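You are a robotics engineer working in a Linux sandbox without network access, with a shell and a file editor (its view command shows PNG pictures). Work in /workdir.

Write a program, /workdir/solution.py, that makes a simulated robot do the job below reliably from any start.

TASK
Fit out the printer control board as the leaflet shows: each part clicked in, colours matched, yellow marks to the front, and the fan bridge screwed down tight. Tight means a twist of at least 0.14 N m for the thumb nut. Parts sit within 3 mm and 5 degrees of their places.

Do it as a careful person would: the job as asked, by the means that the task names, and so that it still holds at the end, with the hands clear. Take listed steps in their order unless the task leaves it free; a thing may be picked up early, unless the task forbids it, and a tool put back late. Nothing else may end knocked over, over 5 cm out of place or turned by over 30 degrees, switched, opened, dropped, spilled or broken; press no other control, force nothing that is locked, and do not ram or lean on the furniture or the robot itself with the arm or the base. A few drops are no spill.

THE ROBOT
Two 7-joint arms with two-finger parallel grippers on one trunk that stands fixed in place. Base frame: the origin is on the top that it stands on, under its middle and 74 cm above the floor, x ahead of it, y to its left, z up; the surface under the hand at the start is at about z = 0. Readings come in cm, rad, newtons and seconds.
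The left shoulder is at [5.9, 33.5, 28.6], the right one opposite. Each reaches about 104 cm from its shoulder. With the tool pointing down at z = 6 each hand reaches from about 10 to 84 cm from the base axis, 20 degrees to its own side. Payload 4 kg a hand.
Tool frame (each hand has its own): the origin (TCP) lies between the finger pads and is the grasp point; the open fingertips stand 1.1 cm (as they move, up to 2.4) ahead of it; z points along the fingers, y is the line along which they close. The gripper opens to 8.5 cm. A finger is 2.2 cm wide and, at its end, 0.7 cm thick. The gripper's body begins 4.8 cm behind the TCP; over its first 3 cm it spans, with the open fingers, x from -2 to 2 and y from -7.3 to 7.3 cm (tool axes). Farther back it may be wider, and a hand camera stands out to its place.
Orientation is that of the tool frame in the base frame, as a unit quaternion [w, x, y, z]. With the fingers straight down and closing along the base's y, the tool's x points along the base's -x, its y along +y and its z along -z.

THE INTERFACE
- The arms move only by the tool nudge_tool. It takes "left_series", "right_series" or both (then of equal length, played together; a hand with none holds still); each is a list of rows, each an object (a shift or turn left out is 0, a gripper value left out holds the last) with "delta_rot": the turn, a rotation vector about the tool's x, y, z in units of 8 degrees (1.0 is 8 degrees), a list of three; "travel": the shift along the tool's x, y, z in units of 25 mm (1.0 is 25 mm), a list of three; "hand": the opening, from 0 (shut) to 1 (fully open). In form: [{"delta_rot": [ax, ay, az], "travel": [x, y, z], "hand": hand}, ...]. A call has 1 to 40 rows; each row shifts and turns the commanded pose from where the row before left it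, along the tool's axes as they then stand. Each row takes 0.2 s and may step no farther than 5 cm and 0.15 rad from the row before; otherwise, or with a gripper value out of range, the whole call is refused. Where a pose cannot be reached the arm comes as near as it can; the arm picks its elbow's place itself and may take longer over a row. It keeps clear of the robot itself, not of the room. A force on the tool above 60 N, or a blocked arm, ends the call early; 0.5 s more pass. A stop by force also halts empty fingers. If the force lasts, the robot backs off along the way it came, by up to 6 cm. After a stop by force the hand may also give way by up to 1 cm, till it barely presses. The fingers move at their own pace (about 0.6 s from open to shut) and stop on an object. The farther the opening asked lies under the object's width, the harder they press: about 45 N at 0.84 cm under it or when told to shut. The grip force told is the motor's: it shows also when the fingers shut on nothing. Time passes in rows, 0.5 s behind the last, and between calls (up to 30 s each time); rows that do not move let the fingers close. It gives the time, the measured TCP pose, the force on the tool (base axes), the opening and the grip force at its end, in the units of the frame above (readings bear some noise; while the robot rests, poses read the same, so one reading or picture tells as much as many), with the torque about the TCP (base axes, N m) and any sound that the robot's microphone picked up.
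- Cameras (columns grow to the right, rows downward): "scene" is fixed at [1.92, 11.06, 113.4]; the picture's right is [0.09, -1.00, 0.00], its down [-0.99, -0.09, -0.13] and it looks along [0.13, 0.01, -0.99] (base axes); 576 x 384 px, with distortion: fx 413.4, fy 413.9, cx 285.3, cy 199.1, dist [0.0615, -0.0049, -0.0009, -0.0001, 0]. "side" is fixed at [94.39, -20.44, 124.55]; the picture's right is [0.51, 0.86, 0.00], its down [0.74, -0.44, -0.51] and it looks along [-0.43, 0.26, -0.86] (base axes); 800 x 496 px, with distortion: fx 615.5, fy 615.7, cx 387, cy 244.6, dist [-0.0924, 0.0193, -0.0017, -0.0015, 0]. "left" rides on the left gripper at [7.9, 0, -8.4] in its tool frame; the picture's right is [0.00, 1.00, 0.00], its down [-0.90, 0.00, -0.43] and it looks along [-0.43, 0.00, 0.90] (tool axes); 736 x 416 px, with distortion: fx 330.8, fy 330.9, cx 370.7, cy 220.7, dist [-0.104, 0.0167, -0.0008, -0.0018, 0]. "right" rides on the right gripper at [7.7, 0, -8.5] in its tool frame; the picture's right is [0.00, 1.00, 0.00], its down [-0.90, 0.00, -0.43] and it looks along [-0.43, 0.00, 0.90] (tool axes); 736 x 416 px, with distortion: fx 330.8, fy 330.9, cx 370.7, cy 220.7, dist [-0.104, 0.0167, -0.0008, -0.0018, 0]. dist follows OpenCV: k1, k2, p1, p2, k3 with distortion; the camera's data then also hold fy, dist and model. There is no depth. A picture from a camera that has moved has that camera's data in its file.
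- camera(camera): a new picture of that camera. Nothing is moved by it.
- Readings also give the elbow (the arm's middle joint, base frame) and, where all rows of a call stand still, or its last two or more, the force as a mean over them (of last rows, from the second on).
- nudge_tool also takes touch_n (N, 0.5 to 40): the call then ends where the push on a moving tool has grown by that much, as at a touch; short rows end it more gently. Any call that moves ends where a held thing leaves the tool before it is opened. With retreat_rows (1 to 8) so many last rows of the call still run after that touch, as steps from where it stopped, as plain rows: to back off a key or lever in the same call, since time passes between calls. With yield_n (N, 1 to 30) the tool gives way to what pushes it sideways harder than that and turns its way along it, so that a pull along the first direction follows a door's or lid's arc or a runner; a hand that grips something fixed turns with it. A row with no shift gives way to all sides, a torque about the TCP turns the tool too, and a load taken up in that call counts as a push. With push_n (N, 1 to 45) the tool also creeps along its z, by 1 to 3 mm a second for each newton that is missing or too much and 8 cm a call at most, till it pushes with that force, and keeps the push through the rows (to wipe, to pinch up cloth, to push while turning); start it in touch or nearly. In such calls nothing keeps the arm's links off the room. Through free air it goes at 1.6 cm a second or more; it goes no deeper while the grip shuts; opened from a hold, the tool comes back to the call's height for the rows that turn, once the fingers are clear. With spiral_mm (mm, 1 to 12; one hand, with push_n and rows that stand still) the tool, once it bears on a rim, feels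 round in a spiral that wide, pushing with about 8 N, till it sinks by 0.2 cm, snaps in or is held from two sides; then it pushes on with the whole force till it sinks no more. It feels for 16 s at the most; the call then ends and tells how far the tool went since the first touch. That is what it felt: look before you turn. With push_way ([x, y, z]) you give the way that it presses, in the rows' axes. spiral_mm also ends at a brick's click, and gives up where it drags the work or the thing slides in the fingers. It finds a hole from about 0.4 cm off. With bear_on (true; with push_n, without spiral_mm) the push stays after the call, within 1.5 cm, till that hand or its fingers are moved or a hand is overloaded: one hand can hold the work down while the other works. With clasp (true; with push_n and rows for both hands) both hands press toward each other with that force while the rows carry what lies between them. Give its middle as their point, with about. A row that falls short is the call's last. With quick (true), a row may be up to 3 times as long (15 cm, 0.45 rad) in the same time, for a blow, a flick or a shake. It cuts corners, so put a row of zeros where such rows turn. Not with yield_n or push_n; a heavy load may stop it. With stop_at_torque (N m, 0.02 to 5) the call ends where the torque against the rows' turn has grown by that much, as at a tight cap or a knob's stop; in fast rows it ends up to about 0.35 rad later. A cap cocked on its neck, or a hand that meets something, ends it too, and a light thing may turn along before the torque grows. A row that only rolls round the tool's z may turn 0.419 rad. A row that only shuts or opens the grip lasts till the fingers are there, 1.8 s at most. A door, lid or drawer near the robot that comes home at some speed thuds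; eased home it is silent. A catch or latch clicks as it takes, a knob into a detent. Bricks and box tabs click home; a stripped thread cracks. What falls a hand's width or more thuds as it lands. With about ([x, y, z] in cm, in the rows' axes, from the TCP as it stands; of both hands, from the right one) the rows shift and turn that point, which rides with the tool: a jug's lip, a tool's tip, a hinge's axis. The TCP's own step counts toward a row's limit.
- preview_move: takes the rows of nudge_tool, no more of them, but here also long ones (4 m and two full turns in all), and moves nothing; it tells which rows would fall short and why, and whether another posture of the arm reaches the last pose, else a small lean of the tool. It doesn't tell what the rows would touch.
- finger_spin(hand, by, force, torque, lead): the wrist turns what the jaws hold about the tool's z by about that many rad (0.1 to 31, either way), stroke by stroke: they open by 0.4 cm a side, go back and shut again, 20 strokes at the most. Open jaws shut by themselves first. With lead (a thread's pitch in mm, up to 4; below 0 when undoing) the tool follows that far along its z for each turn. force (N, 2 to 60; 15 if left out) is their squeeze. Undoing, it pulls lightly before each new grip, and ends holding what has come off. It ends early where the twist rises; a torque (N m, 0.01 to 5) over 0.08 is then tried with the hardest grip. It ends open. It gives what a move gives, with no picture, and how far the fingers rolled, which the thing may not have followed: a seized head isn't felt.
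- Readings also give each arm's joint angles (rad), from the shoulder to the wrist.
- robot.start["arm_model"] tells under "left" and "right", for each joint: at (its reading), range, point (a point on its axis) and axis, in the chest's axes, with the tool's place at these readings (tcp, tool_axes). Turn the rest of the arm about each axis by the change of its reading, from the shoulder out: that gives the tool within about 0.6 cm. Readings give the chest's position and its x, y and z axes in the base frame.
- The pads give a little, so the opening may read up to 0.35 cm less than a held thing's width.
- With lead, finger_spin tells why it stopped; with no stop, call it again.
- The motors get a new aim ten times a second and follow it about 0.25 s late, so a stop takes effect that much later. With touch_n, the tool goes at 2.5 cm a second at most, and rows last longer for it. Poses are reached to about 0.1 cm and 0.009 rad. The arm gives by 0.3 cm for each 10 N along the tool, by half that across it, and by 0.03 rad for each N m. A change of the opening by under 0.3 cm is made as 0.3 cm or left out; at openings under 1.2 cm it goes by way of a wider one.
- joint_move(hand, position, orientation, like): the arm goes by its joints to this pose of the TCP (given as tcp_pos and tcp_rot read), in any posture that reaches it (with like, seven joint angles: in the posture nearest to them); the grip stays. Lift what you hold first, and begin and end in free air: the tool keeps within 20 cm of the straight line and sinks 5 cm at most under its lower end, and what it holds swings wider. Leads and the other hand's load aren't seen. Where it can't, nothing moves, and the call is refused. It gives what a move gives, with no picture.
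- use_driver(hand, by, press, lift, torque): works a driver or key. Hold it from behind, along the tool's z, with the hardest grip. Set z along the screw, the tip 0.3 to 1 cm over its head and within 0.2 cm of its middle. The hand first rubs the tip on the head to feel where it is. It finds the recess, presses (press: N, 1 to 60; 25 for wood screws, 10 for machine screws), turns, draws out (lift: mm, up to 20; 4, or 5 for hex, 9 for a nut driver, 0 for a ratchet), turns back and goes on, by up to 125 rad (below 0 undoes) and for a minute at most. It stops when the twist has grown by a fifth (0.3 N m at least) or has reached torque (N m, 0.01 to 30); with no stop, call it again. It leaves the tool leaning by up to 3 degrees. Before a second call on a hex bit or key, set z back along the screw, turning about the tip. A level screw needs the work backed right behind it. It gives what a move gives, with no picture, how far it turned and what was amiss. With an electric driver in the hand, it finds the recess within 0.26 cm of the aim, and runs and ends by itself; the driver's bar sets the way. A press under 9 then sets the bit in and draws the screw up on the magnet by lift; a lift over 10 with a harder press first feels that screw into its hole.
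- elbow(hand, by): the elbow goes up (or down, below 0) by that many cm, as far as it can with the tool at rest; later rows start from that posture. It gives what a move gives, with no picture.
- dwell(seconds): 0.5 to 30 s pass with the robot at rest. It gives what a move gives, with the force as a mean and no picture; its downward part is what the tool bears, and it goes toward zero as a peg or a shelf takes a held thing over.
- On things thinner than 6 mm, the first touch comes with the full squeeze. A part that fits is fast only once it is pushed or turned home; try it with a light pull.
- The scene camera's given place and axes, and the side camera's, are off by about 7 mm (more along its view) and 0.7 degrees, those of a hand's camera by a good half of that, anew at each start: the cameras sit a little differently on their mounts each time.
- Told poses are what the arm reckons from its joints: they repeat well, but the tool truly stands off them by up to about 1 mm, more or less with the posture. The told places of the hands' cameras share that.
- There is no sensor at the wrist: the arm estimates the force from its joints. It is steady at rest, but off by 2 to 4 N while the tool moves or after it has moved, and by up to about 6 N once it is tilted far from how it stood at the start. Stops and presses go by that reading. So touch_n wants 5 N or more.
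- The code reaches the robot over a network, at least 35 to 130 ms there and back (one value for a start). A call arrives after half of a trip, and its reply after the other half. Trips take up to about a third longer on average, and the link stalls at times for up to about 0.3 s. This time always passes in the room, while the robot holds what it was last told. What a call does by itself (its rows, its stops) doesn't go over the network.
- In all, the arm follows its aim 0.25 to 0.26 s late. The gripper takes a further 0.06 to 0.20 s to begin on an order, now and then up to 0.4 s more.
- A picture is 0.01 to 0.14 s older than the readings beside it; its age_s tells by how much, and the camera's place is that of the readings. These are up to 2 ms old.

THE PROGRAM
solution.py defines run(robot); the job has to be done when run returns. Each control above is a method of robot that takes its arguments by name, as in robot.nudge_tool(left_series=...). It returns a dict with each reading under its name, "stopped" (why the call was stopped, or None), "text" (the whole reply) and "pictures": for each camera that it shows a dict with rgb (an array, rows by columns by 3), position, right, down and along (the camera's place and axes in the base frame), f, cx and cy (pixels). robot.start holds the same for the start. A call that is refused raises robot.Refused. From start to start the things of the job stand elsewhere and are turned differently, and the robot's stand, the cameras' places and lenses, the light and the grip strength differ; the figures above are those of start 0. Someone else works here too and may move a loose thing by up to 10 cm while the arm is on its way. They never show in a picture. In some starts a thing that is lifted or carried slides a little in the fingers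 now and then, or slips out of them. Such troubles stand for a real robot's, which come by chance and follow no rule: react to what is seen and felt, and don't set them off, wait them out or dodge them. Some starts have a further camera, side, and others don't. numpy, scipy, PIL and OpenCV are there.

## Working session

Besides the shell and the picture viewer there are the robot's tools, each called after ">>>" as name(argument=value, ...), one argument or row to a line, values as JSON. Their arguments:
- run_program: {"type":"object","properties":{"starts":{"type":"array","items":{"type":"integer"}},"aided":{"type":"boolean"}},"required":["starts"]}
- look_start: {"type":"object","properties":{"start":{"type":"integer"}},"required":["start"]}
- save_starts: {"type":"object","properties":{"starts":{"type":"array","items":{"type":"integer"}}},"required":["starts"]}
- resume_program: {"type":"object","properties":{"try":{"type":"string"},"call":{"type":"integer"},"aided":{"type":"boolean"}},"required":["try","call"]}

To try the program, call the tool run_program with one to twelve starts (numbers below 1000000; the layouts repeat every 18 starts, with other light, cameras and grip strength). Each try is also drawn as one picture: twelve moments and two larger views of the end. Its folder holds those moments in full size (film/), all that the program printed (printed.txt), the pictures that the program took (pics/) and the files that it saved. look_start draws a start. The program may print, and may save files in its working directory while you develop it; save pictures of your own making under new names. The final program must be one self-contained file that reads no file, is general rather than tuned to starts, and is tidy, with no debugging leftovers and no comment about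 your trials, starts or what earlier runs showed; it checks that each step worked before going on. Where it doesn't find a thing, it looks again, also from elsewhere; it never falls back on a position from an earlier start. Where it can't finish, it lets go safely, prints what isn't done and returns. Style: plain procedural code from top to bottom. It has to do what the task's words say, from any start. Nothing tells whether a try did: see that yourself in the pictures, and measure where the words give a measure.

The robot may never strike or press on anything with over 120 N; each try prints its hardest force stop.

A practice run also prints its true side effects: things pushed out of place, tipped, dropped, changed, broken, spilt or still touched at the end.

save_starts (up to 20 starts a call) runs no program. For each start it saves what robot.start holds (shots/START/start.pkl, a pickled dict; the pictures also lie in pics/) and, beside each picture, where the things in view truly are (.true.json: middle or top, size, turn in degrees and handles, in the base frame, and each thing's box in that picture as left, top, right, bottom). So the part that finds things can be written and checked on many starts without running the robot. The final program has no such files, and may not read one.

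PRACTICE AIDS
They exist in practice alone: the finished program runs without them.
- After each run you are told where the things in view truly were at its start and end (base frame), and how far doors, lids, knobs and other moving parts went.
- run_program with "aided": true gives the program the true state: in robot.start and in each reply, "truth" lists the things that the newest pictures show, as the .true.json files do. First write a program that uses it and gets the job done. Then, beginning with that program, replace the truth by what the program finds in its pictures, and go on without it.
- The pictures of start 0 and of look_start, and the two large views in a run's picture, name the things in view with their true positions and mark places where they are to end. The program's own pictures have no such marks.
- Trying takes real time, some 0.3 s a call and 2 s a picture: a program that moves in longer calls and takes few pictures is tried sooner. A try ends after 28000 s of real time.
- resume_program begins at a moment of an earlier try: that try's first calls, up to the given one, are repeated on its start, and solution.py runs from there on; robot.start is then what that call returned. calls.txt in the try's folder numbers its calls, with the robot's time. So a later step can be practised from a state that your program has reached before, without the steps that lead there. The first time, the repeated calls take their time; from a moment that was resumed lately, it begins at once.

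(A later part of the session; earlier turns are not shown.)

```bash
cd /workdir/dev; cat src/00_head.py src/05_dbg.py src/10_geometry.py src/40_arm.py
```

```text
"""Fit out the printer control board with two arms and their hand cameras.

Lengths are in cm, angles in rad, and poses are 4 x 4 matrices in the base frame unless their
name says otherwise. A part's own z points up and its yellow mark to -y once it is fitted.
"""
import itertools
from types import SimpleNamespace as Record

import cv2
import numpy as np
from scipy.spatial import ConvexHull
from scipy.spatial.transform import Rotation
import pickle, time, os
T0 = time.time(); LOG = []; CLOCK = [0.0]
def log(*a):
    s = ' '.join(np.array2string(x, precision=2, suppress_small=True, max_line_width=200) if isinstance(x, np.ndarray) else ('%.2f' % x if isinstance(x, (float, np.floating)) else str(x)) for x in a)
    with open('log.txt', 'a') as f: f.write('[%4.0f|%4.0f] %s\n' % (CLOCK[0], time.time() - T0, s))
def log_reply(cell, reply):
    if 'clock' in reply: CLOCK[0] = reply['clock']
    extra = {k: v for k, v in reply.items() if not any(k.endswith(e) for e in ('_tcp_pos', '_tcp_rot', '_contact_force', '_wrist_torque', '_finger_gap', '_gripper_force', 'joint angles', '_elbow')) and k not in ('text', 'clock', 'chest position', 'chest axes', 'truth', 'pictures', 'arm_model') and 'joints allow' not in k and 'mean force' not in k and not k.startswith('stopped in') and v}
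    if extra: log('   reply', extra)
    if reply.get('truth'): cell.truth = reply['truth']
def dump(name, obj):
    with open('dump.pkl', 'ab') as f: pickle.dump((name, CLOCK[0], obj), f)
def packview(v):
    d = dict(vars(v)); d['mount'] = v.mount.copy()
    d['hiders'] = [(dict(vars(t), cache={}), f) for t, f in v.hiders]; d.pop('cache', None)
    return d
def save_cell(cell, name):
    def plain(o, memo={}):
        return o
    robot = cell.robot; cell.robot = None
    seeds = [(h.__dict__.pop('seeds', None), h.__dict__.pop('seed_tools', None)) for h in cell.hands]
    with open(name + '.pkl', 'wb') as f: pickle.dump(cell, f)
    cell.robot = robot
    for h, (a, b) in zip(cell.hands, seeds):
        if a is not None: h.seeds, h.seed_tools = a, b
    log('saved', name, 'calls', CALLS[0])
def load_cell(robot, path):
    cell = pickle.load(open(path, 'rb')); cell.robot = robot
    if robot is not None: note_readings(cell, robot.start)
    return cell
CALLS = [0]


# ---------------------------------------------------------------- geometry

X, Y, Z = np.eye(3)
DEG = np.pi / 180
DOWN = np.diag([-1.0, 1.0, -1.0])


def unit(v):
    return v / np.maximum(np.linalg.norm(v, axis=-1, keepdims=True), 1e-12)


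def turn(vector):
    """Rotation matrices for one rotation vector or many."""
    vector = np.array(vector, float)
    return Rotation.from_rotvec(vector.reshape(-1, 3)).as_matrix().reshape(vector.shape + (3,))


def turn_vector(rot):
    return Rotation.from_matrix(rot.reshape(-1, 3, 3)).as_rotvec().reshape(rot.shape[:-1])


def angle_between(a, b):
    return np.arccos(np.clip(((a * b).sum((-1, -2)) - 1) / 2, -1, 1))


def pose(rot=np.eye(3), at=(0, 0, 0)):
    rot, at = np.asarray(rot), np.asarray(at)
    result = np.zeros(np.broadcast_shapes(rot.shape[:-2], at.shape[:-1]) + (4, 4))
    result[..., :3, :3], result[..., :3, 3], result[..., 3, 3] = rot, at, 1
    return result


def shift(x=0.0, y=0.0, z=0.0):
    return pose(at=(x, y, z))


def twist(six):
    return pose(turn(six[..., 3:6]), six[..., :3])


def inverse(frame):
    rot = np.swapaxes(frame[..., :3, :3], -1, -2)
    return pose(rot, -(rot @ frame[..., :3, 3:])[..., 0])


def carry(frame, points):
    """Points given in a frame, in the axes that the frame stands in."""
    if frame.ndim == 2:
        return points @ frame[:3, :3].T + frame[:3, 3]
    return points @ np.swapaxes(frame[..., :3, :3], -1, -2) + frame[..., None, :3, 3]


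def sphere_points(count):
    k = np.arange(count) + 0.5
    z = 1 - 2 * k / count
    return np.stack([np.sqrt(1 - z * z) * np.cos(2.39996 * k), np.sqrt(1 - z * z) * np.sin(2.39996 * k), z], 1)


def box(paint, x, y, low, high, width, depth):
    return paint, (x, y, (low + high) / 2), (width / 2, depth / 2, (high - low) / 2), False


def rod(paint, x, y, low, high, diameter):
    return paint, (x, y, (low + high) / 2), (diameter / 2, diameter / 2, (high - low) / 2), True


def shape(solids):
    """A rigid thing made of upright boxes and rods, each in one paint."""
    paint, middle, half, is_round = zip(*solids)
    return Record(paint=np.array([PAINT_NAMES.index(p) for p in paint]), middle=np.array(middle, float),
                  half=np.array(half, float), round=np.array(is_round), cache={})


def is_ring(thing):
    return thing.round.all()


def is_reversible(thing):
    """Whether a thing is the same upside down."""
    return is_ring(thing) and np.ptp(thing.middle[:, 2]) < 0.01


def bounds(thing):
    return (thing.middle - thing.half).min(0), (thing.middle + thing.half).max(0)


def cast(thing, origin, rays):
    """How far each ray goes till it meets the thing, and the solid that it meets (-1 for none)."""
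    start = (origin[..., None, :] - thing.middle).astype(np.float32)
    way = np.where(np.abs(rays) < 1e-7, 1e-7, rays)[:, None, :].astype(np.float32)
    half = thing.half.astype(np.float32)
    centre = [-start[..., k] / way[..., k] for k in range(3)]
    spread = [half[:, k] / np.abs(way[..., k]) for k in range(3)]
    near = np.maximum(centre[0] - spread[0], centre[1] - spread[1])
    far = np.minimum(centre[0] + spread[0], centre[1] + spread[1])
    if thing.round.any():
        ox, oy, dx, dy = start[..., thing.round, 0], start[..., thing.round, 1], way[..., 0], way[..., 1]
        flat = dx * dx + dy * dy
        chord = (flat * half[thing.round, 0] ** 2 - (ox * dy - oy * dx) ** 2) / flat ** 2
        chord = np.sign(chord) * np.sqrt(np.abs(chord))
        near[:, thing.round] = -(ox * dx + oy * dy) / flat - chord
        far[:, thing.round] = -(ox * dx + oy * dy) / flat + chord
    near, far = np.maximum(near, centre[2] - spread[2]), np.minimum(far, centre[2] + spread[2])
    near = np.where((near <= far) & (far > 0), near, np.inf)
    reach = near.min(1)
    return reach, np.where(np.isfinite(reach), near.argmin(1), -1)


def distance_to(thing, points):
    """Signed distance from points in the thing's frame to its surface."""
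    offset = np.abs(points[:, None, :].astype(np.float32) - thing.middle.astype(np.float32))
    x, y, z = (offset[..., k] - thing.half[:, k].astype(np.float32) for k in range(3))
    if thing.round.any():
        x[:, thing.round] = np.hypot(offset[:, thing.round, 0], offset[:, thing.round, 1]) - thing.half[thing.round, 0]
        y[:, thing.round] = -9
    outside = np.sqrt(np.maximum(x, 0) ** 2 + np.maximum(y, 0) ** 2 + np.maximum(z, 0) ** 2)
    return (outside + np.minimum(np.maximum(np.maximum(x, y), z), 0)).min(1)


def cell_middles(half, step):
    count = max(1, int(round(2 * half / step)))
    return (np.arange(count) + 0.5) / count * 2 - 1


# ---------------------------------------------------------------- the arms

FULL_GAP = 8.5
ARM_BALLS = [(1, 1, 3, 0.0, 7.0)] + [(1, 1, 3, t, 6.3) for t in (0.12, 0.24, 0.36, 0.48)] + \
    [(2, 1, 3, t, 6.0) for t in (0.6, 0.73, 0.86)] + [(3, 3, 5, 0.0, 7.2)] + \
    [(3, 3, 5, t, 5.6) for t in (0.17, 0.33)] + [(4, 3, 5, t, 4.9) for t in (0.47, 0.6, 0.73, 0.86)] + \
    [(5, 5, 6, 0.0, 5.9), (5, 5, 6, 0.25, 5.2), (5, 5, 6, 0.5, 4.4), (6, 5, 6, 0.75, 4.4)]
UPPER_ARM, WRIST = 7, 15
HAND_BALLS = np.array([(0, 0, -14.8, 4.4), (0, 0, -12, 4.4), (0, 1.9, -8.3, 2.9), (0, -1.9, -8.3, 2.9),
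                       (0, 0, -6.2, 2.3), (8.1, 0, -9.6, 2.6), (5.4, 0, -11, 1.5), (-4.1, 0, -9, 2.1),
                       (-4.1, 0, -10.9, 2.1)] + [(5.5, y, -14.8, 2.6) for y in (-3, -1, 1, 3)])


def make_hand(name, start):
    model = start["arm_model"][name]
    chest = pose(np.array(start["chest axes"], float).T, np.array(start["chest position"], float))
    points = carry(chest, np.array(model["point"], float))
    link, first, last, share, radius = (np.array(column) for column in zip(*ARM_BALLS))
    tool_axes = Rotation.from_matrix(np.array(model["tool_axes"], float).T).as_matrix()
    return Record(name=name, axes=unit(np.array(model["axis"], float)) @ chest[:3, :3].T, points=points,
                  at=np.array(model["at"], float), limits=np.array(model["range"], float).T,
                  home=chest @ pose(tool_axes, np.array(model["tcp"], float)), side=np.sign(points[0, 1]),
                  ball_link=link, ball_radius=radius,
                  ball_home=points[first] + share[:, None] * (points[last] - points[first]),
                  mount=np.zeros(6), gains=[], held=None)


def link_frames(hand, joints):
    rots = turn(hand.axes * (joints - hand.at)[..., None])
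    steps = pose(rots, hand.points - (rots @ hand.points[..., None])[..., 0])
    return np.stack(list(itertools.accumulate(np.swapaxes(steps, 0, 1), np.matmul)), 1)


def tool_at(hand, joints):
    return link_frames(hand, np.atleast_2d(joints))[:, 6] @ hand.home


def strain(hand, joints):
    """How near each joint is to an end of its range: 0 when far, -1 or 1 at the lower or upper end."""
    zone = np.array([0.8, 0.5, 0.8, 0.4, 0.8, 0.4, 0.6])
    return np.clip(1 - (hand.limits[1] - joints) / zone, 0, 2) - np.clip(1 - (joints - hand.limits[0]) / zone, 0, 2)


def solve_arm(hand, targets, seeds, rounds=12, wrap=False):
    """Joint angles near the seeds that put the tool at the targets, and whether they do."""
    joints = np.array(seeds, float)
    for step in range(rounds + 1):
        frames = link_frames(hand, joints)
        tool = frames[:, 6] @ hand.home
        error = np.c_[(targets[:, :3, 3] - tool[:, :3, 3]) / 30,
                      turn_vector(targets[:, :3, :3] @ np.swapaxes(tool[:, :3, :3], 1, 2))]
        size = np.linalg.norm(error, axis=1, keepdims=True)
        if step == rounds:
            return joints, (size[:, 0] < 0.004) & (np.abs(strain(hand, joints)).max(1) < 0.85)
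        axes = (frames[..., :3, :3] @ hand.axes[..., None])[..., 0]
        points = (frames[..., :3, :3] @ hand.points[..., None])[..., 0] + frames[..., :3, 3]
        slope = np.concatenate([np.cross(axes, tool[:, None, :3, 3] - points) / 30, axes], 2)
        ease = -0.2 * strain(hand, joints) * (step < rounds - 3)
        want = error * np.minimum(1, 0.8 / (size + 1e-9)) - (ease[:, None] @ slope)[:, 0]
        square = np.swapaxes(slope, 1, 2) @ slope + (1e-4 + 0.03 * np.minimum(size, 1))[..., None] * np.eye(6)
        joints = joints + ease + (slope @ np.linalg.solve(square, want[..., None]))[..., 0]
        if wrap:
            joints[:, ::2] = (joints[:, ::2] + np.pi) % (2 * np.pi) - np.pi
        joints[:, 1::2] = np.clip(joints[:, 1::2], *hand.limits[:, 1::2])


def postures(hand, targets, kinds=4):
    """Several postures for each target: the target's index and the joint angles of each."""
    if not hasattr(hand, "seeds"):
        random = np.random.default_rng(0)
        seeds = random.uniform([-2.6, -0.5, -1.6, 0.3, -2.2, -1.9, 0], [2.6, 1.5, 1.6, 2.5, 2.2, 1.9, 0], (30000, 7))
        frames = link_frames(hand, seeds)
        hand.seeds = seeds[carry(frames[:, 2], hand.points[3:4])[:, 0, 2] > 45]
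        hand.seed_tools = tool_at(hand, hand.seeds)
    keys = [np.c_[t[:, :3, 3] - 31 * t[:, :3, 2], 25 * t[:, :3, 2]] for t in (targets, hand.seed_tools)]
    apart = (keys[1] ** 2).sum(1) - 2 * keys[0] @ keys[1].T + 25 * (hand.seeds[:, [2, 4]] ** 2).sum(1)
    nearest = np.argpartition(apart, kinds - 1, axis=1)[:, :kinds - 1]
    seeds = np.concatenate([np.tile(hand.joints, (len(targets), 1, 1)), hand.seeds[nearest]], 1).reshape(-1, 7)
    index = np.repeat(np.arange(len(targets)), kinds)
    rest = np.swapaxes(tool_at(hand, seeds)[:, :3, :3], 1, 2) @ targets[index, :3, :3]
    roll = np.arctan2(rest[:, 1, 0] - rest[:, 0, 1], rest[:, 0, 0] + rest[:, 1, 1])
    seeds[:, 6] += roll * np.sign(hand.axes[6] @ hand.home[:3, 2])
    joints, reached = solve_arm(hand, targets[index], seeds, 16, wrap=True)
    return index[reached], joints[reached]


def hand_balls(gap, held=None):
    """Balls (x, y, z, radius) in the tool's frame that cover the hand and what it holds."""
    tip, face = finger_tip(gap), gap / 2
    finger = [(x, face + 0.35, tip - 0.35 - 0.6 * k, 0.35) for x in (-0.75, -0.25, 0.25, 0.75) for k in range(6)]
    finger += [(x, face + y, tip, 0) for x in (-1.1, -0.37, 0.37, 1.1) for y in (0, 0.7)]
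    finger += [(x, face + 0.95, tip - 1.0 - 0.7 * k, 0.4) for x in (-0.38, 0.38) for k in range(4)]
    finger += [(x, face + y, tip - z, r) for x in (-0.7, 0.7)
               for y, z, r in ((0.9, 4.5, 1.1), (2.3, 4.9, 1.1), (0.3, 6.5, 1.4))]
    finger += [(0, (face + 2.6) * (1 - t) + 5.6 * t, (tip - 5) * (1 - t) - 6.8 * t, 1.9) for t in (0.35, 0.7, 1)]
    balls = [HAND_BALLS, finger, np.array(finger) * [1, -1, 1, 1]]
    if held is not None:
        thing, in_hand = held
        balls.append(np.c_[carry(in_hand, hull_points(thing)), np.full(len(hull_points(thing)), 0.05)])
    return np.concatenate(balls)


def hull_points(thing):
    """A few points spread over the thing's edges."""
    if "hull" not in thing.cache:
        solid, place, _ = edge_points(thing, 50 * X, 0.25)
        points = thing.middle[solid] + thing.half[solid] * place
        chosen = list(np.unique((points @ sphere_points(40).T).argmax(0)))
        apart = np.linalg.norm(points[:, None] - points[chosen], axis=2).min(1)
        while apart.max() > 0.5 and len(chosen) < 70:
            chosen.append(apart.argmax())
            apart = np.minimum(apart, np.linalg.norm(points - points[chosen[-1]], axis=1))
        thing.cache["hull"] = points[chosen]
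    return thing.cache["hull"]


def load_of(hand):
    return None if hand.held is None else (hand.held.thing, hand.held.in_hand)


def arm_balls(hand, joints, balls):
    """Middles (postures x balls x 3) and radii of the balls that cover the arm, then the hand."""
    frames = link_frames(hand, np.atleast_2d(joints))
    links = frames[:, hand.ball_link]
    middles = (links[..., :3, :3] @ hand.ball_home[..., None])[..., 0] + links[..., :3, 3]
    return (np.concatenate([middles, carry(frames[:, 6] @ hand.home, balls[:, :3])], 1),
            np.r_[hand.ball_radius, balls[:, 3]])


def room_clearance(things, middles, radii, table=True, limit=4.0):
    """The least distance (up to the limit) from each set of balls to the table and the things."""
    flat, flat_radii = middles.reshape(-1, 3), np.tile(radii, len(middles))
    least = np.minimum(flat[:, 2] - flat_radii, limit) if table else np.full(len(flat), limit)
    lows = flat[:, 2] - flat_radii - least
    for thing, frame in things:
        low, high = bounds(thing)
        near = np.flatnonzero(lows < frame[2, 3] + np.maximum(frame[2, :3] * low, frame[2, :3] * high).sum())
        local = (flat[near] - frame[:3, 3]) @ frame[:3, :3]
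        inside = (np.abs(local - (low + high) / 2) - (high - low) / 2).max(1) - flat_radii[near] < least[near]
        near = near[inside]
        if len(near):
            least[near] = np.minimum(least[near], distance_to(thing, local[inside]) - flat_radii[near])
    return least.reshape(len(middles), len(radii)).min(1)


def ball_clearance(middles, radii, others, other_radii):
    """The least distance between two sets of balls, set by set."""
    a, b = middles.astype(np.float32), others.astype(np.float32)
    square = (a * a).sum(2)[:, :, None] + (b * b).sum(2)[:, None] - 2 * a @ np.swapaxes(b, 1, 2)
    return (np.sqrt(np.maximum(square, 0)) - (radii[:, None] + other_radii).astype(np.float32)).min((1, 2))


def arm_clearance(hand, joints, balls, things, other_arm=None):
    middles, radii = arm_balls(hand, joints, balls)
    own_foot = hand.points[0] + np.outer([-12, -8, -4, 0, 4, 8], Z)
    other_foot = own_foot * [1, -1, 1]
    least = np.minimum.reduce([
        room_clearance(things, middles[:, 2:], radii[2:]),
        ball_clearance(middles[:, WRIST:], radii[WRIST:], middles[:, :UPPER_ARM], radii[:UPPER_ARM]),
        ball_clearance(middles[:, WRIST:], radii[WRIST:], own_foot[None], np.full(6, 4.9)),
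        ball_clearance(middles, radii, other_foot[None], np.linspace(4.9, 9, 6))])
    if other_arm is not None:
        least = np.minimum(least, ball_clearance(middles, radii, *other_arm))
    return least


def arm_shapes(hand):
    """Rods that stand for an arm's links where they hide things from a camera."""
    frames = link_frames(hand, hand.joints[None])[0]
    chain = [carry(frames[k], hand.points[k]) for k in (1, 3, 5)] + [carry(hand.tool, -12 * Z)]
    return [(shape([rod("vague", 0, 0, -4, np.linalg.norm(b - a) + 4, width)]), pose(turn_onto(Z, unit(b - a)), a))
            for a, b, width in zip(chain, chain[1:], (12, 10.5, 9))]
```

```bash
cd /workdir/dev; cat src/41_moves.py src/42_cell.py src/50_look.py
```

```text
# ---------------------------------------------------------------- moving

class Slipped(Exception):
    """A held part has left the fingers."""


def note_readings(cell, reply):
    for hand in cell.hands:
        if hand.name + "_tcp_pos" in reply:
            w, x, y, z = reply[hand.name + "_tcp_rot"]
            hand.tool = pose(Rotation.from_quat([x, y, z, w]).as_matrix(), np.array(reply[hand.name + "_tcp_pos"]))
            hand.joints = np.array(reply[hand.name + "_joint angles"], float)
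            hand.gap = reply[hand.name + "_finger_gap"]
            hand.force = np.array(reply[hand.name + "_contact_force"], float)
    log_reply(cell, reply)  #DBG
    cell.clicks += any(sound in str(reply.get("heard")) for sound in ("snap", "click"))
    for hand in cell.hands:
        if hand.held is not None and hand.gap < 0.12:
            forget(hand.held, hand.tool[:3, 3] * [1, 1, 0])
            hand.held = None
            raise Slipped
    return reply


def forget(part, last_place):
    part.frame, part.last_place, part.failed_grips = None, last_place, []


def rows_through(start, poses, step=4.8, sweep=0.145):
    """Rows that lead the tool from a pose through others, in steps no longer than given."""
    rows = []
    for end in poses:
        change = inverse(start) @ end
        vector = turn_vector(change[:3, :3])
        count = int(np.ceil(max(np.linalg.norm(change[:3, 3]) / step, np.linalg.norm(vector) / sweep, 1e-6)))
        for k in range(count):
            rows.append({"travel": (change[:3, 3] @ turn(vector * k / count) / count / 2.5).tolist(),
                         "delta_rot": (vector / count / (8 * DEG)).tolist()})
        start = end
    return rows


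def play(cell, hand, rows, **options):
    """Send rows to one arm, 40 at a time, till they are done or a call is stopped."""
    for first in range(0, len(rows), 40):
        reply = note_readings(cell, cell.robot.nudge_tool(**{hand.name + "_series": rows[first:first + 40]}, **options))
        if reply["stopped"]:
            if hand.held is not None:
                note_readings(cell, cell.robot.dwell(seconds=0.6))
            break
    return reply


def slide(cell, hand, *poses, step=2.5, **options):
    """Move the tool along straight lines through the poses and let it come to rest."""
    return play(cell, hand, rows_through(hand.tool, poses, step) + [{}, {}], **options)


def settle(cell, hand, target):
    """Take out what is left between the tool and its target after a move."""
    for _ in range(2):
        if not is_near(hand.tool, target, 0.07, 0.006):
            slide(cell, hand, target)


def set_gap(cell, hand, gap):
    return play(cell, hand, [{"hand": float(np.clip(gap / FULL_GAP, 0, 1))}])


def other_of(cell, hand):
    return cell.hands[hand is cell.hands[0]]


def arm_now(hand):
    return arm_balls(hand, hand.joints, hand_balls(hand.gap, load_of(hand)))


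def known_things(cell, without=None):
    """The furniture and every part that is not in a hand, as (thing, pose) pairs."""
    return list(cell.furniture.values()) + [(p.thing, p.frame) for p in cell.parts if p.frame is not None
                                            and p is not without and all(h.held is not p for h in cell.hands)]


def obstacles(cell, without=None):
    return known_things(cell, without) + cell.clutter


def fill_path(waypoints, step=0.05):
    pieces = [np.linspace(a, b, int(np.abs(b - a).max() / step) + 2)[1:] for a, b in zip(waypoints, waypoints[1:])]
    return np.concatenate([[waypoints[0]]] + pieces)


def path_is_clear(hand, path, balls, things, other_arm, at_ends):
    """Whether a path keeps its distance, which may shrink only close to its ends."""
    moved = np.r_[0, np.cumsum(np.abs(np.diff(path, axis=0)).max(1))] * 4
    needed = np.minimum(2.0, np.minimum(at_ends[0] + moved, at_ends[1] + moved[-1] - moved) - 0.3)
    return all((arm_clearance(hand, path[2::every], balls, things, other_arm) >= needed[2::every]).all()
               for every in (6, 1) if len(path) > 2)


def plan_path(hand, goal, balls, things, other_arm):
    """Waypoints in joint space from the present posture to the goal, or None."""
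    ends = np.array([hand.joints, goal])
    tools, at_ends = tool_at(hand, ends), arm_clearance(hand, ends, balls, things, other_arm)
    if at_ends[1] < 0:
        return None
    stages = [[[], []]]
    for back, up in ((0, 6), (5, 5), (4, 14), (6, 26)):
        raised = pose(at=up * Z) @ tools @ shift(z=-back)
        joints, reached = solve_arm(hand, raised, ends)
        stages.append([[joints[k]] if reached[k] else stages[-1][k] for k in (0, 1)])
    routes = [a[0] + b[1] for a, b in itertools.product(stages, stages)]
    random = np.random.default_rng(1)
    for _ in range(40):
        stage = stages[random.integers(len(stages))]
        middle = ends.mean(0) * [1, 0.5, 1, 0.8, 1, 1, 1] + random.normal(0, 0.45, 7)
        routes.append(stage[0] + [np.clip(middle, hand.limits[0] + 0.2, hand.limits[1] - 0.2)] + stage[1])
    routes = {np.array(route).tobytes(): np.array([ends[0]] + route + [goal]) for route in routes}
    for route in sorted(routes.values(), key=lambda r: np.linalg.norm(np.diff(r, axis=0), axis=1).sum()):
        if path_is_clear(hand, fill_path(route), balls, things, other_arm, at_ends):
            return route
    return None


def thin_out(tools):
    """The fewest of the poses that can follow each other as single rows."""
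    kept = [0]
    for k in range(2, len(tools)):
        change = inverse(tools[kept[-1]]) @ tools[k]
        if np.linalg.norm(change[:3, 3]) > 4.8 or angle_between(change[:3, :3], np.eye(3)) > 0.145:
            kept.append(k - 1)
    return tools[kept[1:] + [len(tools) - 1]]


def rows_fall_short(cell, hand, poses):
    poses = np.asarray(poses)[np.unique(np.linspace(0, len(poses) - 1, 40).round().astype(int))]
    reply = cell.robot.preview_move(**{hand.name + "_series": rows_through(hand.tool, poses, 400, 3)})
    if "short" in reply["text"]: log("preview", reply["text"][:260])  #DBG
    return "short" in reply["text"]


def follow(cell, hand, route, target, onward=()):
    """Drive along a route in joint space to the target: by rows where they get there, else by joints."""
    start, tools = hand.tool, thin_out(tool_at(hand, fill_path(route, 0.01)))
    tools[-1] = target
    if not rows_fall_short(cell, hand, list(tools) + list(onward)):
        reply = slide(cell, hand, *tools, step=4.9)
    else:
        for joints in fill_path(route, 1.2)[1:]:
            tool = tool_at(hand, joints)[0]
            x, y, z, w = Rotation.from_matrix(tool[:3, :3]).as_quat()
            try:
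                reply = note_readings(cell, cell.robot.joint_move(
                    hand=hand.name, position=tool[:3, 3].tolist(), orientation=[w, x, y, z], like=joints.tolist()))
            except cell.robot.Refused as refusal:
                log("joint_move refused", refusal)  #DBG
                return False
            if reply["stopped"]:
                break
    if reply["stopped"] and hand.held is None:
        shy_away(cell, hand, np.concatenate([[start], tools]))
    return not reply["stopped"] and is_near(hand.tool, target, 0.6, 0.05)


def shy_away(cell, hand, tools):
    """After meeting something unknown on the way: go back a bit, and keep away from there from now on."""
    stop = np.linalg.norm(tools[:, :3, 3] - hand.tool[:3, 3], axis=1).argmin()
    ahead = carry(tools[min(stop + 1, len(tools) - 1)], -5 * Z)
    cell.clutter.append((shape([rod("vague", *ahead[:2], 0, ahead[2], 8)]), pose()))
    slide(cell, hand, *tools[max(stop - 4, 0):max(stop, 1)][::-1])


def is_near(a, b, distance, angle):
    return np.linalg.norm(a[:3, 3] - b[:3, 3]) < distance and angle_between(a[:3, :3], b[:3, :3]) < angle


def effort(hand, joints):
    """Roughly the seconds that it takes to get into postures, plus a charge for strained joints."""
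    away = np.abs(joints - hand.joints) * [2.2, 2.2, 2.0, 1.8, 1.6, 1.4, 1.3]
    return np.linalg.norm(away, axis=-1) + 3 * (strain(hand, joints) ** 2).sum(-1)


def make_way(cell, hand, sweep):
    """Move an idle arm till it is as clear as may be of the balls that the other arm will sweep through."""
    balls, things = hand_balls(hand.gap, load_of(hand)), obstacles(cell)
    here = hand.tool[:3, 3]
    places = [here + [x, hand.side * y, z] for x in (-10, 0, 10) for y in (0, 12, 25) for z in (6, 16)]
    places += [(x, hand.side * y, 30) for x, y in ((40, 25), (40, 45), (30, 65), (10, 75), (-15, 70))]
    rolls = [turn(a * Z) @ DOWN for a in np.arange(4) * np.pi / 2] + [hand.tool[:3, :3]]
    targets = np.array([pose(rot, np.array(place, float)) for place in places for rot in rolls])
    index, joints = postures(hand, targets, 2)
    middles, radii = arm_balls(hand, joints, balls)
    movable = (radii > 2) & (np.arange(len(radii)) > 2)
    apart = ball_clearance(middles[:, movable], radii[movable], *sweep)
    costs = effort(hand, joints) + 5 * np.maximum(6 - apart, 0)
    free = (k for k in np.argsort(costs) if arm_clearance(hand, joints[k], balls, things)[0] > 3.5)
    for k in itertools.islice(free, 5):
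        route = plan_path(hand, joints[k], balls, things, arm_now(other_of(cell, hand)))
        if route is not None and follow(cell, hand, route, targets[index[k]]):
            return


def go(cell, hand, joints, target, onward=(), may_shoo=True):
    """Bring the tool to the target in the given posture; the other arm makes way if it has to."""
    other = other_of(cell, hand)
    balls, things = hand_balls(hand.gap, load_of(hand)), obstacles(cell)
    route = plan_path(hand, joints, balls, things, None if may_shoo else arm_now(other))
    if route is None:
        log("      no route", hand.name, may_shoo, arm_clearance(hand, np.array([hand.joints, joints]), balls, things))  #DBG
        return False
    if may_shoo:
        beyond = solve_arm(hand, np.array(onward), np.tile(joints, (len(onward), 1)))[0] if len(onward) else []
        middles, radii = arm_balls(hand, fill_path(list(route) + list(beyond), 0.12), balls)
        sweep = middles[:, radii > 1].reshape(1, -1, 3), np.tile(radii[radii > 1] + 2.0, len(middles))
        if ball_clearance(*arm_now(other), *sweep)[0] < 2:
            make_way(cell, other, sweep)
            route = plan_path(hand, joints, balls, things, arm_now(other))
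            if route is None: log("      no route after making way", hand.name)  #DBG
    return route is not None and follow(cell, hand, route, target, onward)


def go_near(cell, hand, target, may_shoo=True):
    """Go to a target close by without changing the kind of posture."""
    joints, reached = solve_arm(hand, target[None], hand.joints[None])
    return reached[0] and go(cell, hand, joints[0], target, may_shoo=may_shoo)


def reaches(hand, poses, things, balls, least=0.0):
    """Postures for runs of tool poses (runs x poses) that go through without the arm touching anything.

    Gives the index of the run and the posture at its first pose for each."""
    index, joints = postures(hand, poses[:, 0])
    good, onward = np.ones(len(index), bool), joints
    for k in range(poses.shape[1] if len(index) else 0):
        if k:
            onward, reached = solve_arm(hand, poses[index, k], onward, 7)
            good &= reached
        good &= arm_clearance(hand, onward, balls, things) > least
    return index[good], joints[good]


def go_to_best(cell, options, may_shoo=True):
    """Go to the cheapest of (hand, targets, costs) options that is in reach. Gives the hand and target."""
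    choices, things = [], obstacles(cell)
    for hand, targets, costs in options:
        index, joints = postures(hand, targets)
        if len(index):
            clear = arm_clearance(hand, joints, hand_balls(hand.gap, load_of(hand)), things) > 1.0
            totals = np.broadcast_to(costs, len(targets))[index] + effort(hand, joints)
            choices += [(totals[k], hand, joints[k], targets[index[k]]) for k in np.flatnonzero(clear)]
    for _, hand, joints, target in sorted(choices, key=lambda c: c[0])[:8]:
        if go(cell, hand, joints, target, may_shoo=may_shoo):
            return hand, target
        if len(obstacles(cell)) != len(things):
            break
    return None, None


def make_parts():
    """The parts in the leaflet's order, each with its place on the board and the turns that leave it the same."""
    same = np.eye(4)[None]
    either_way = pose(yaws(2))
    rows = [(colour + " stepper driver", driver_shape(colour), (x, 3.8, SOCKET_TOP), same)
            for colour, x in DRIVER_PLACES.items()]
    rows += [("relay", relay_shape(), (3.0, -0.8, SOCKET_TOP), same),
             ("processor module", processor_shape(), (-1.4, -2.2, SOCKET_TOP), same),
             ("red fuse", fuse_shape("red"), (-7.2, -0.8, SOCKET_TOP), either_way),
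             ("blue fuse", fuse_shape("blue"), (-7.2, -4.4, SOCKET_TOP), either_way),
             ("orange terminal block", terminal_shape("orange", 1.51), (7.8, -4.8, 1.0), same),
             ("green terminal block", terminal_shape("green", 2.03), (3.4, -4.8, 1.0), same)]
    spacer, nut, any_way = spacer_shape(), nut_shape(), pose(yaws(8))
    either_end = np.r_[any_way, any_way @ pose(turn(np.pi * X), 3.4 * Z)]
    rows += [(name + " spacer", spacer, (x, 3.8, 0), either_end) for name, x in (("left", -9.2), ("right", 9.2))]
    rows += [("fan bridge", bridge_shape(), (0, 3.8, 3.4), either_way)]
    rows += [(name + " thumb nut", nut, (x, 3.8, 3.8), any_way) for name, x in (("left", -9.2), ("right", 9.2))]
    return [Record(name=name, thing=thing, place=shift(*place), turns=turns, frame=None, fitted=False,
                   last_place=None, ruled_out=[], failed_grips=[], misses=0)
            for name, thing, place, turns in rows]


def make_cell(robot):
    """All that is known about the robot and the table. Until it has been seen, the table counts as piled high."""
    hands = [make_hand(name, robot.start) for name in ("left", "right")]
    trunk = [rod("vague", 0, 0, 0, 5, 10), box("vague", -2, 0, 5, 11, 19, 6.4)]
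    for hand in hands:
        trunk += [rod("vague", *hand.points[0, :2], 0, 18, 9.4),
                  box("vague", hand.points[0, 0] - 4, hand.points[0, 1], 0, 10, 4, 6)]
    unseen = shape([box("vague", 58, 0, 0, 26.5, 70, 200), box("vague", 0, 80, 0, 26.5, 50, 56),
                    box("vague", 0, 0, 0, 7, 50, 200)])
    cell = Record(robot=robot, hands=hands, parts=make_parts(), clicks=0, clutter=[(unseen, pose())], furniture={
        "trunk": (shape(trunk), pose()),
        "mast": (shape([box("vague", 0, 0, 0, 130, 6.5, 4)]), pose(turn(-12.3 * DEG * Y), (0, 0, 9)))})
    note_readings(cell, robot.start)
    for hand in hands:
        hand.camera = inverse(hand.tool) @ make_view(robot.start["pictures"][hand.name], hand.mount).told
    return cell


# ---------------------------------------------------------------- looking

SURVEY = [(38, 16), (13, 16), (16, 52), (46, 50), (36, 36)]
SECOND_SURVEY = [(26, 2), (4, 14), (6, 48), (28, 58), (54, 32), (24, 26)]


def take_view(cell, hand):
    view = make_view(note_readings(cell, cell.robot.camera(camera=hand.name))["pictures"][hand.name], hand.mount)
    usual = np.median(hand.gains, 0) if hand.gains else table_gain(view.image, np.ones(3) / 255, 0.2)
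    view.gain, other = table_gain(view.image, usual, 0.09), other_of(cell, hand)
    hand.gains.append(view.gain)
    view.tool = hand.tool = view.told @ inverse(hand.camera)
    view.hand = hand.name
    view.hiders = [(finger_shape(h.gap), h.tool) for h in (hand, other)] + arm_shapes(hand)[:2] + arm_shapes(other)
    view.gap = hand.gap; view.tag = getattr(cell, "tag", None); dump("view", dict(packview(view), truth=getattr(cell, "truth", None)))  #DBG
    return view


def aim_camera(hand, point, distance, rots):
    """Tool poses with the given orientations that put a point on the camera's axis."""
    return pose(rots, point - (rots @ (hand.camera[:3, 3] + distance * hand.camera[:3, 2])))


def leaning(rolls, leans):
    """Orientations of a tool that points down, turned about the vertical and leaning about its own y."""
    return np.array([turn(roll * Z) @ DOWN @ turn(lean * Y) for roll in rolls for lean in leans])


def survey(cell, spots):
    """Pictures from high above the spots, each hand on its own side."""
    views = []
    cell.tag = "survey"  #DBG
    for hand in cell.hands:
        for x, y in spots:
            targets = aim_camera(hand, np.array([x, hand.side * y, 0.0]), 42, leaning([0, np.pi], [25 * DEG]))
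            go_to_best(cell, [(hand, targets, 0)])
            views.append(take_view(cell, hand))
    return views


def map_of(cell, views, margin=-1.0):
    return table_map(views, known_things(cell)) * (within_table(cell.table, GRID) > margin)[..., None]


def inspect_board(cell, board):
    """Close pictures of the board from three sides with each hand."""
    views = []
    cell.tag = "board"  #DBG
    for hand in cell.hands:
        for roll, lean in ((0, 0), (90, 15), (-90, -5)):
            rolls = np.arctan2(board[1, 1], board[0, 1]) + roll * DEG + np.array([0, 0.3, -0.3])
            if go_to_best(cell, [(hand, aim_camera(hand, board[:3, 3], 21, leaning(rolls, [lean * DEG])), [0, 1, 1])])[0]:
                views.append(take_view(cell, hand))
    return views


def find_furniture(cell, views):
    """Add the leaflet, the parts holder, the fan bridge and its rest to what is known."""
    foot, agreement = find_leaflet(views, map_of(cell, views, 0.0), cell.board)
    cell.furniture.update(leaflet=(LEAFLET, foot @ LEAFLET_LEAN), foot=(LEAFLET_FOOT, foot), edge=beyond_table(cell.table))
    evidence_map = map_of(cell, views, 0.0)
    log("leaflet", agreement, foot[:3, 3])  #DBG
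    frames = stamp(layer(evidence_map, "white"), HOLDER, "white", HALF_TURN, 3)
    frame, agreement = best_level_fit(HOLDER, frames + [half_turned(f) for f in frames], views, known_things(cell))
    if agreement > 0.3:
        cell.furniture["holder"] = HOLDER, frame
    log("holder", agreement, frame[:3, 3])  #DBG
    bridge = part_named(cell, "fan bridge")
    fit = locate_bridge(bridge.thing, views, evidence_map, known_things(cell))
    if fit and fit.colours > 1:
        bridge.frame = fit.frame
        near = np.linalg.norm(GRID - fit.frame[:3, 3], axis=2) < 25
        frames = stamp(layer(evidence_map, "pale") * near, REST, "pale", HALF_TURN, 2)
        frames.append(pose(turn(np.arctan2(fit.frame[1, 0], fit.frame[0, 0]) * Z), fit.frame[:3, 3] * [1, 1, 0]))
        frames = [frame @ shift(x) for frame in frames for x in (-1.2, 0, 1.2)]
        frame, agreement = best_level_fit(REST, frames, views, known_things(cell))
        if agreement > 0.18:
            cell.furniture["rest"] = REST, frame
        log("bridge", fit.colours, fit.edges, fit.frame[:3, 3], "rest", agreement, frame[:3, 3])  #DBG


def part_named(cell, name):
    return next(part for part in cell.parts if part.name == name)


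def find_missing(cell, views):
    """Look in the views for every part whose place is not known."""
    evidence_map, bridge = map_of(cell, views), part_named(cell, "fan bridge")
    if bridge.frame is None:
        fit = locate_bridge(bridge.thing, views, evidence_map, known_things(cell))
        bridge.frame = fit.frame if fit and fit.colours > 1 else None
    find_parts([p for p in cell.parts if p.frame is None and p is not bridge], views, evidence_map, known_things(cell))


def note_clutter(cell, views):
    cell.clutter = find_clutter(views, map_of(cell, views, 2.0), known_things(cell))
    log("clutter", [np.r_[bounds(t)[0][:2], bounds(t)[1]].round().astype(int).tolist() for t, _ in cell.clutter])  #DBG


def study_table(cell):
    """Find the board and all else on the table, and set the cameras right. False if there is no board."""
    views = []
    for spots in (SURVEY, SECOND_SURVEY):
        views += survey(cell, spots)
        evidence_map = table_map(views, known_things(cell))
        cell.table = table_outline(evidence_map)
        board = find_board(views, evidence_map * (within_table(cell.table, GRID) > 0)[..., None])
        if board is not None:
            break
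    else:
        return False
    cell.furniture["board"] = BOARD, board
    note_clutter(cell, views)
    foot = find_leaflet(views, evidence_map, board)[0]
    cell.clutter += [(LEAFLET, foot @ shift(y=-2) @ LEAFLET_LEAN), (LEAFLET_FOOT, foot)]
    cell.board = calibrate(cell.hands, views + inspect_board(cell, board), board)
    cell.furniture["board"] = BOARD, cell.board
    find_furniture(cell, views)
    find_missing(cell, views)
    if any(part.frame is None for part in cell.parts):
        views += survey(cell, SECOND_SURVEY)
        find_missing(cell, views)
    note_clutter(cell, views)
    return True


def look_at(cell, point, distances):
    """Two close views of a point, taken side by side, and the hand that took them."""
    options, things = [], obstacles(cell)
    for hand in cell.hands:
        balls = hand_balls(hand.gap)
        for distance, charge in zip(distances, (0, 4, 8)):
            targets = aim_camera(hand, point, distance, leaning(np.arange(8) * np.pi / 4, np.array([0, 15, -15]) * DEG))
            free = np.minimum(*(room_clearance(things, carry(targets @ shift(y=y), balls[:, :3]), balls[:, 3])
                                for y in (-5.5, 5.5))) > 1.5
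            if free.any():
                options.append((hand, targets[free] @ shift(y=-5.5), charge + (hand.side * point[1] < -5) * 3))
    hand, target = go_to_best(cell, options)
    if hand is None:
        return None, []
    views = [take_view(cell, hand)]
    for step in (shift(y=11), shift(y=-7, z=-3), shift(x=6, z=-3)):
        if len(views) == 1 and go_near(cell, hand, target @ step):
            views.append(take_view(cell, hand))
    return hand, views


def search_for(cell, part):
    """Look for a part that is not where it was: around that place first, then all over the table."""
    log("   search", part.name, part.last_place)  #DBG
    views = []
    if part.last_place is not None:
        views += look_at(cell, part.last_place, (28, 35, 42))[1]
    for spots in ([], SURVEY, SECOND_SURVEY):
        views += survey(cell, spots)
        if views:
            find_missing(cell, views)
        if part.frame is not None:
            return
```

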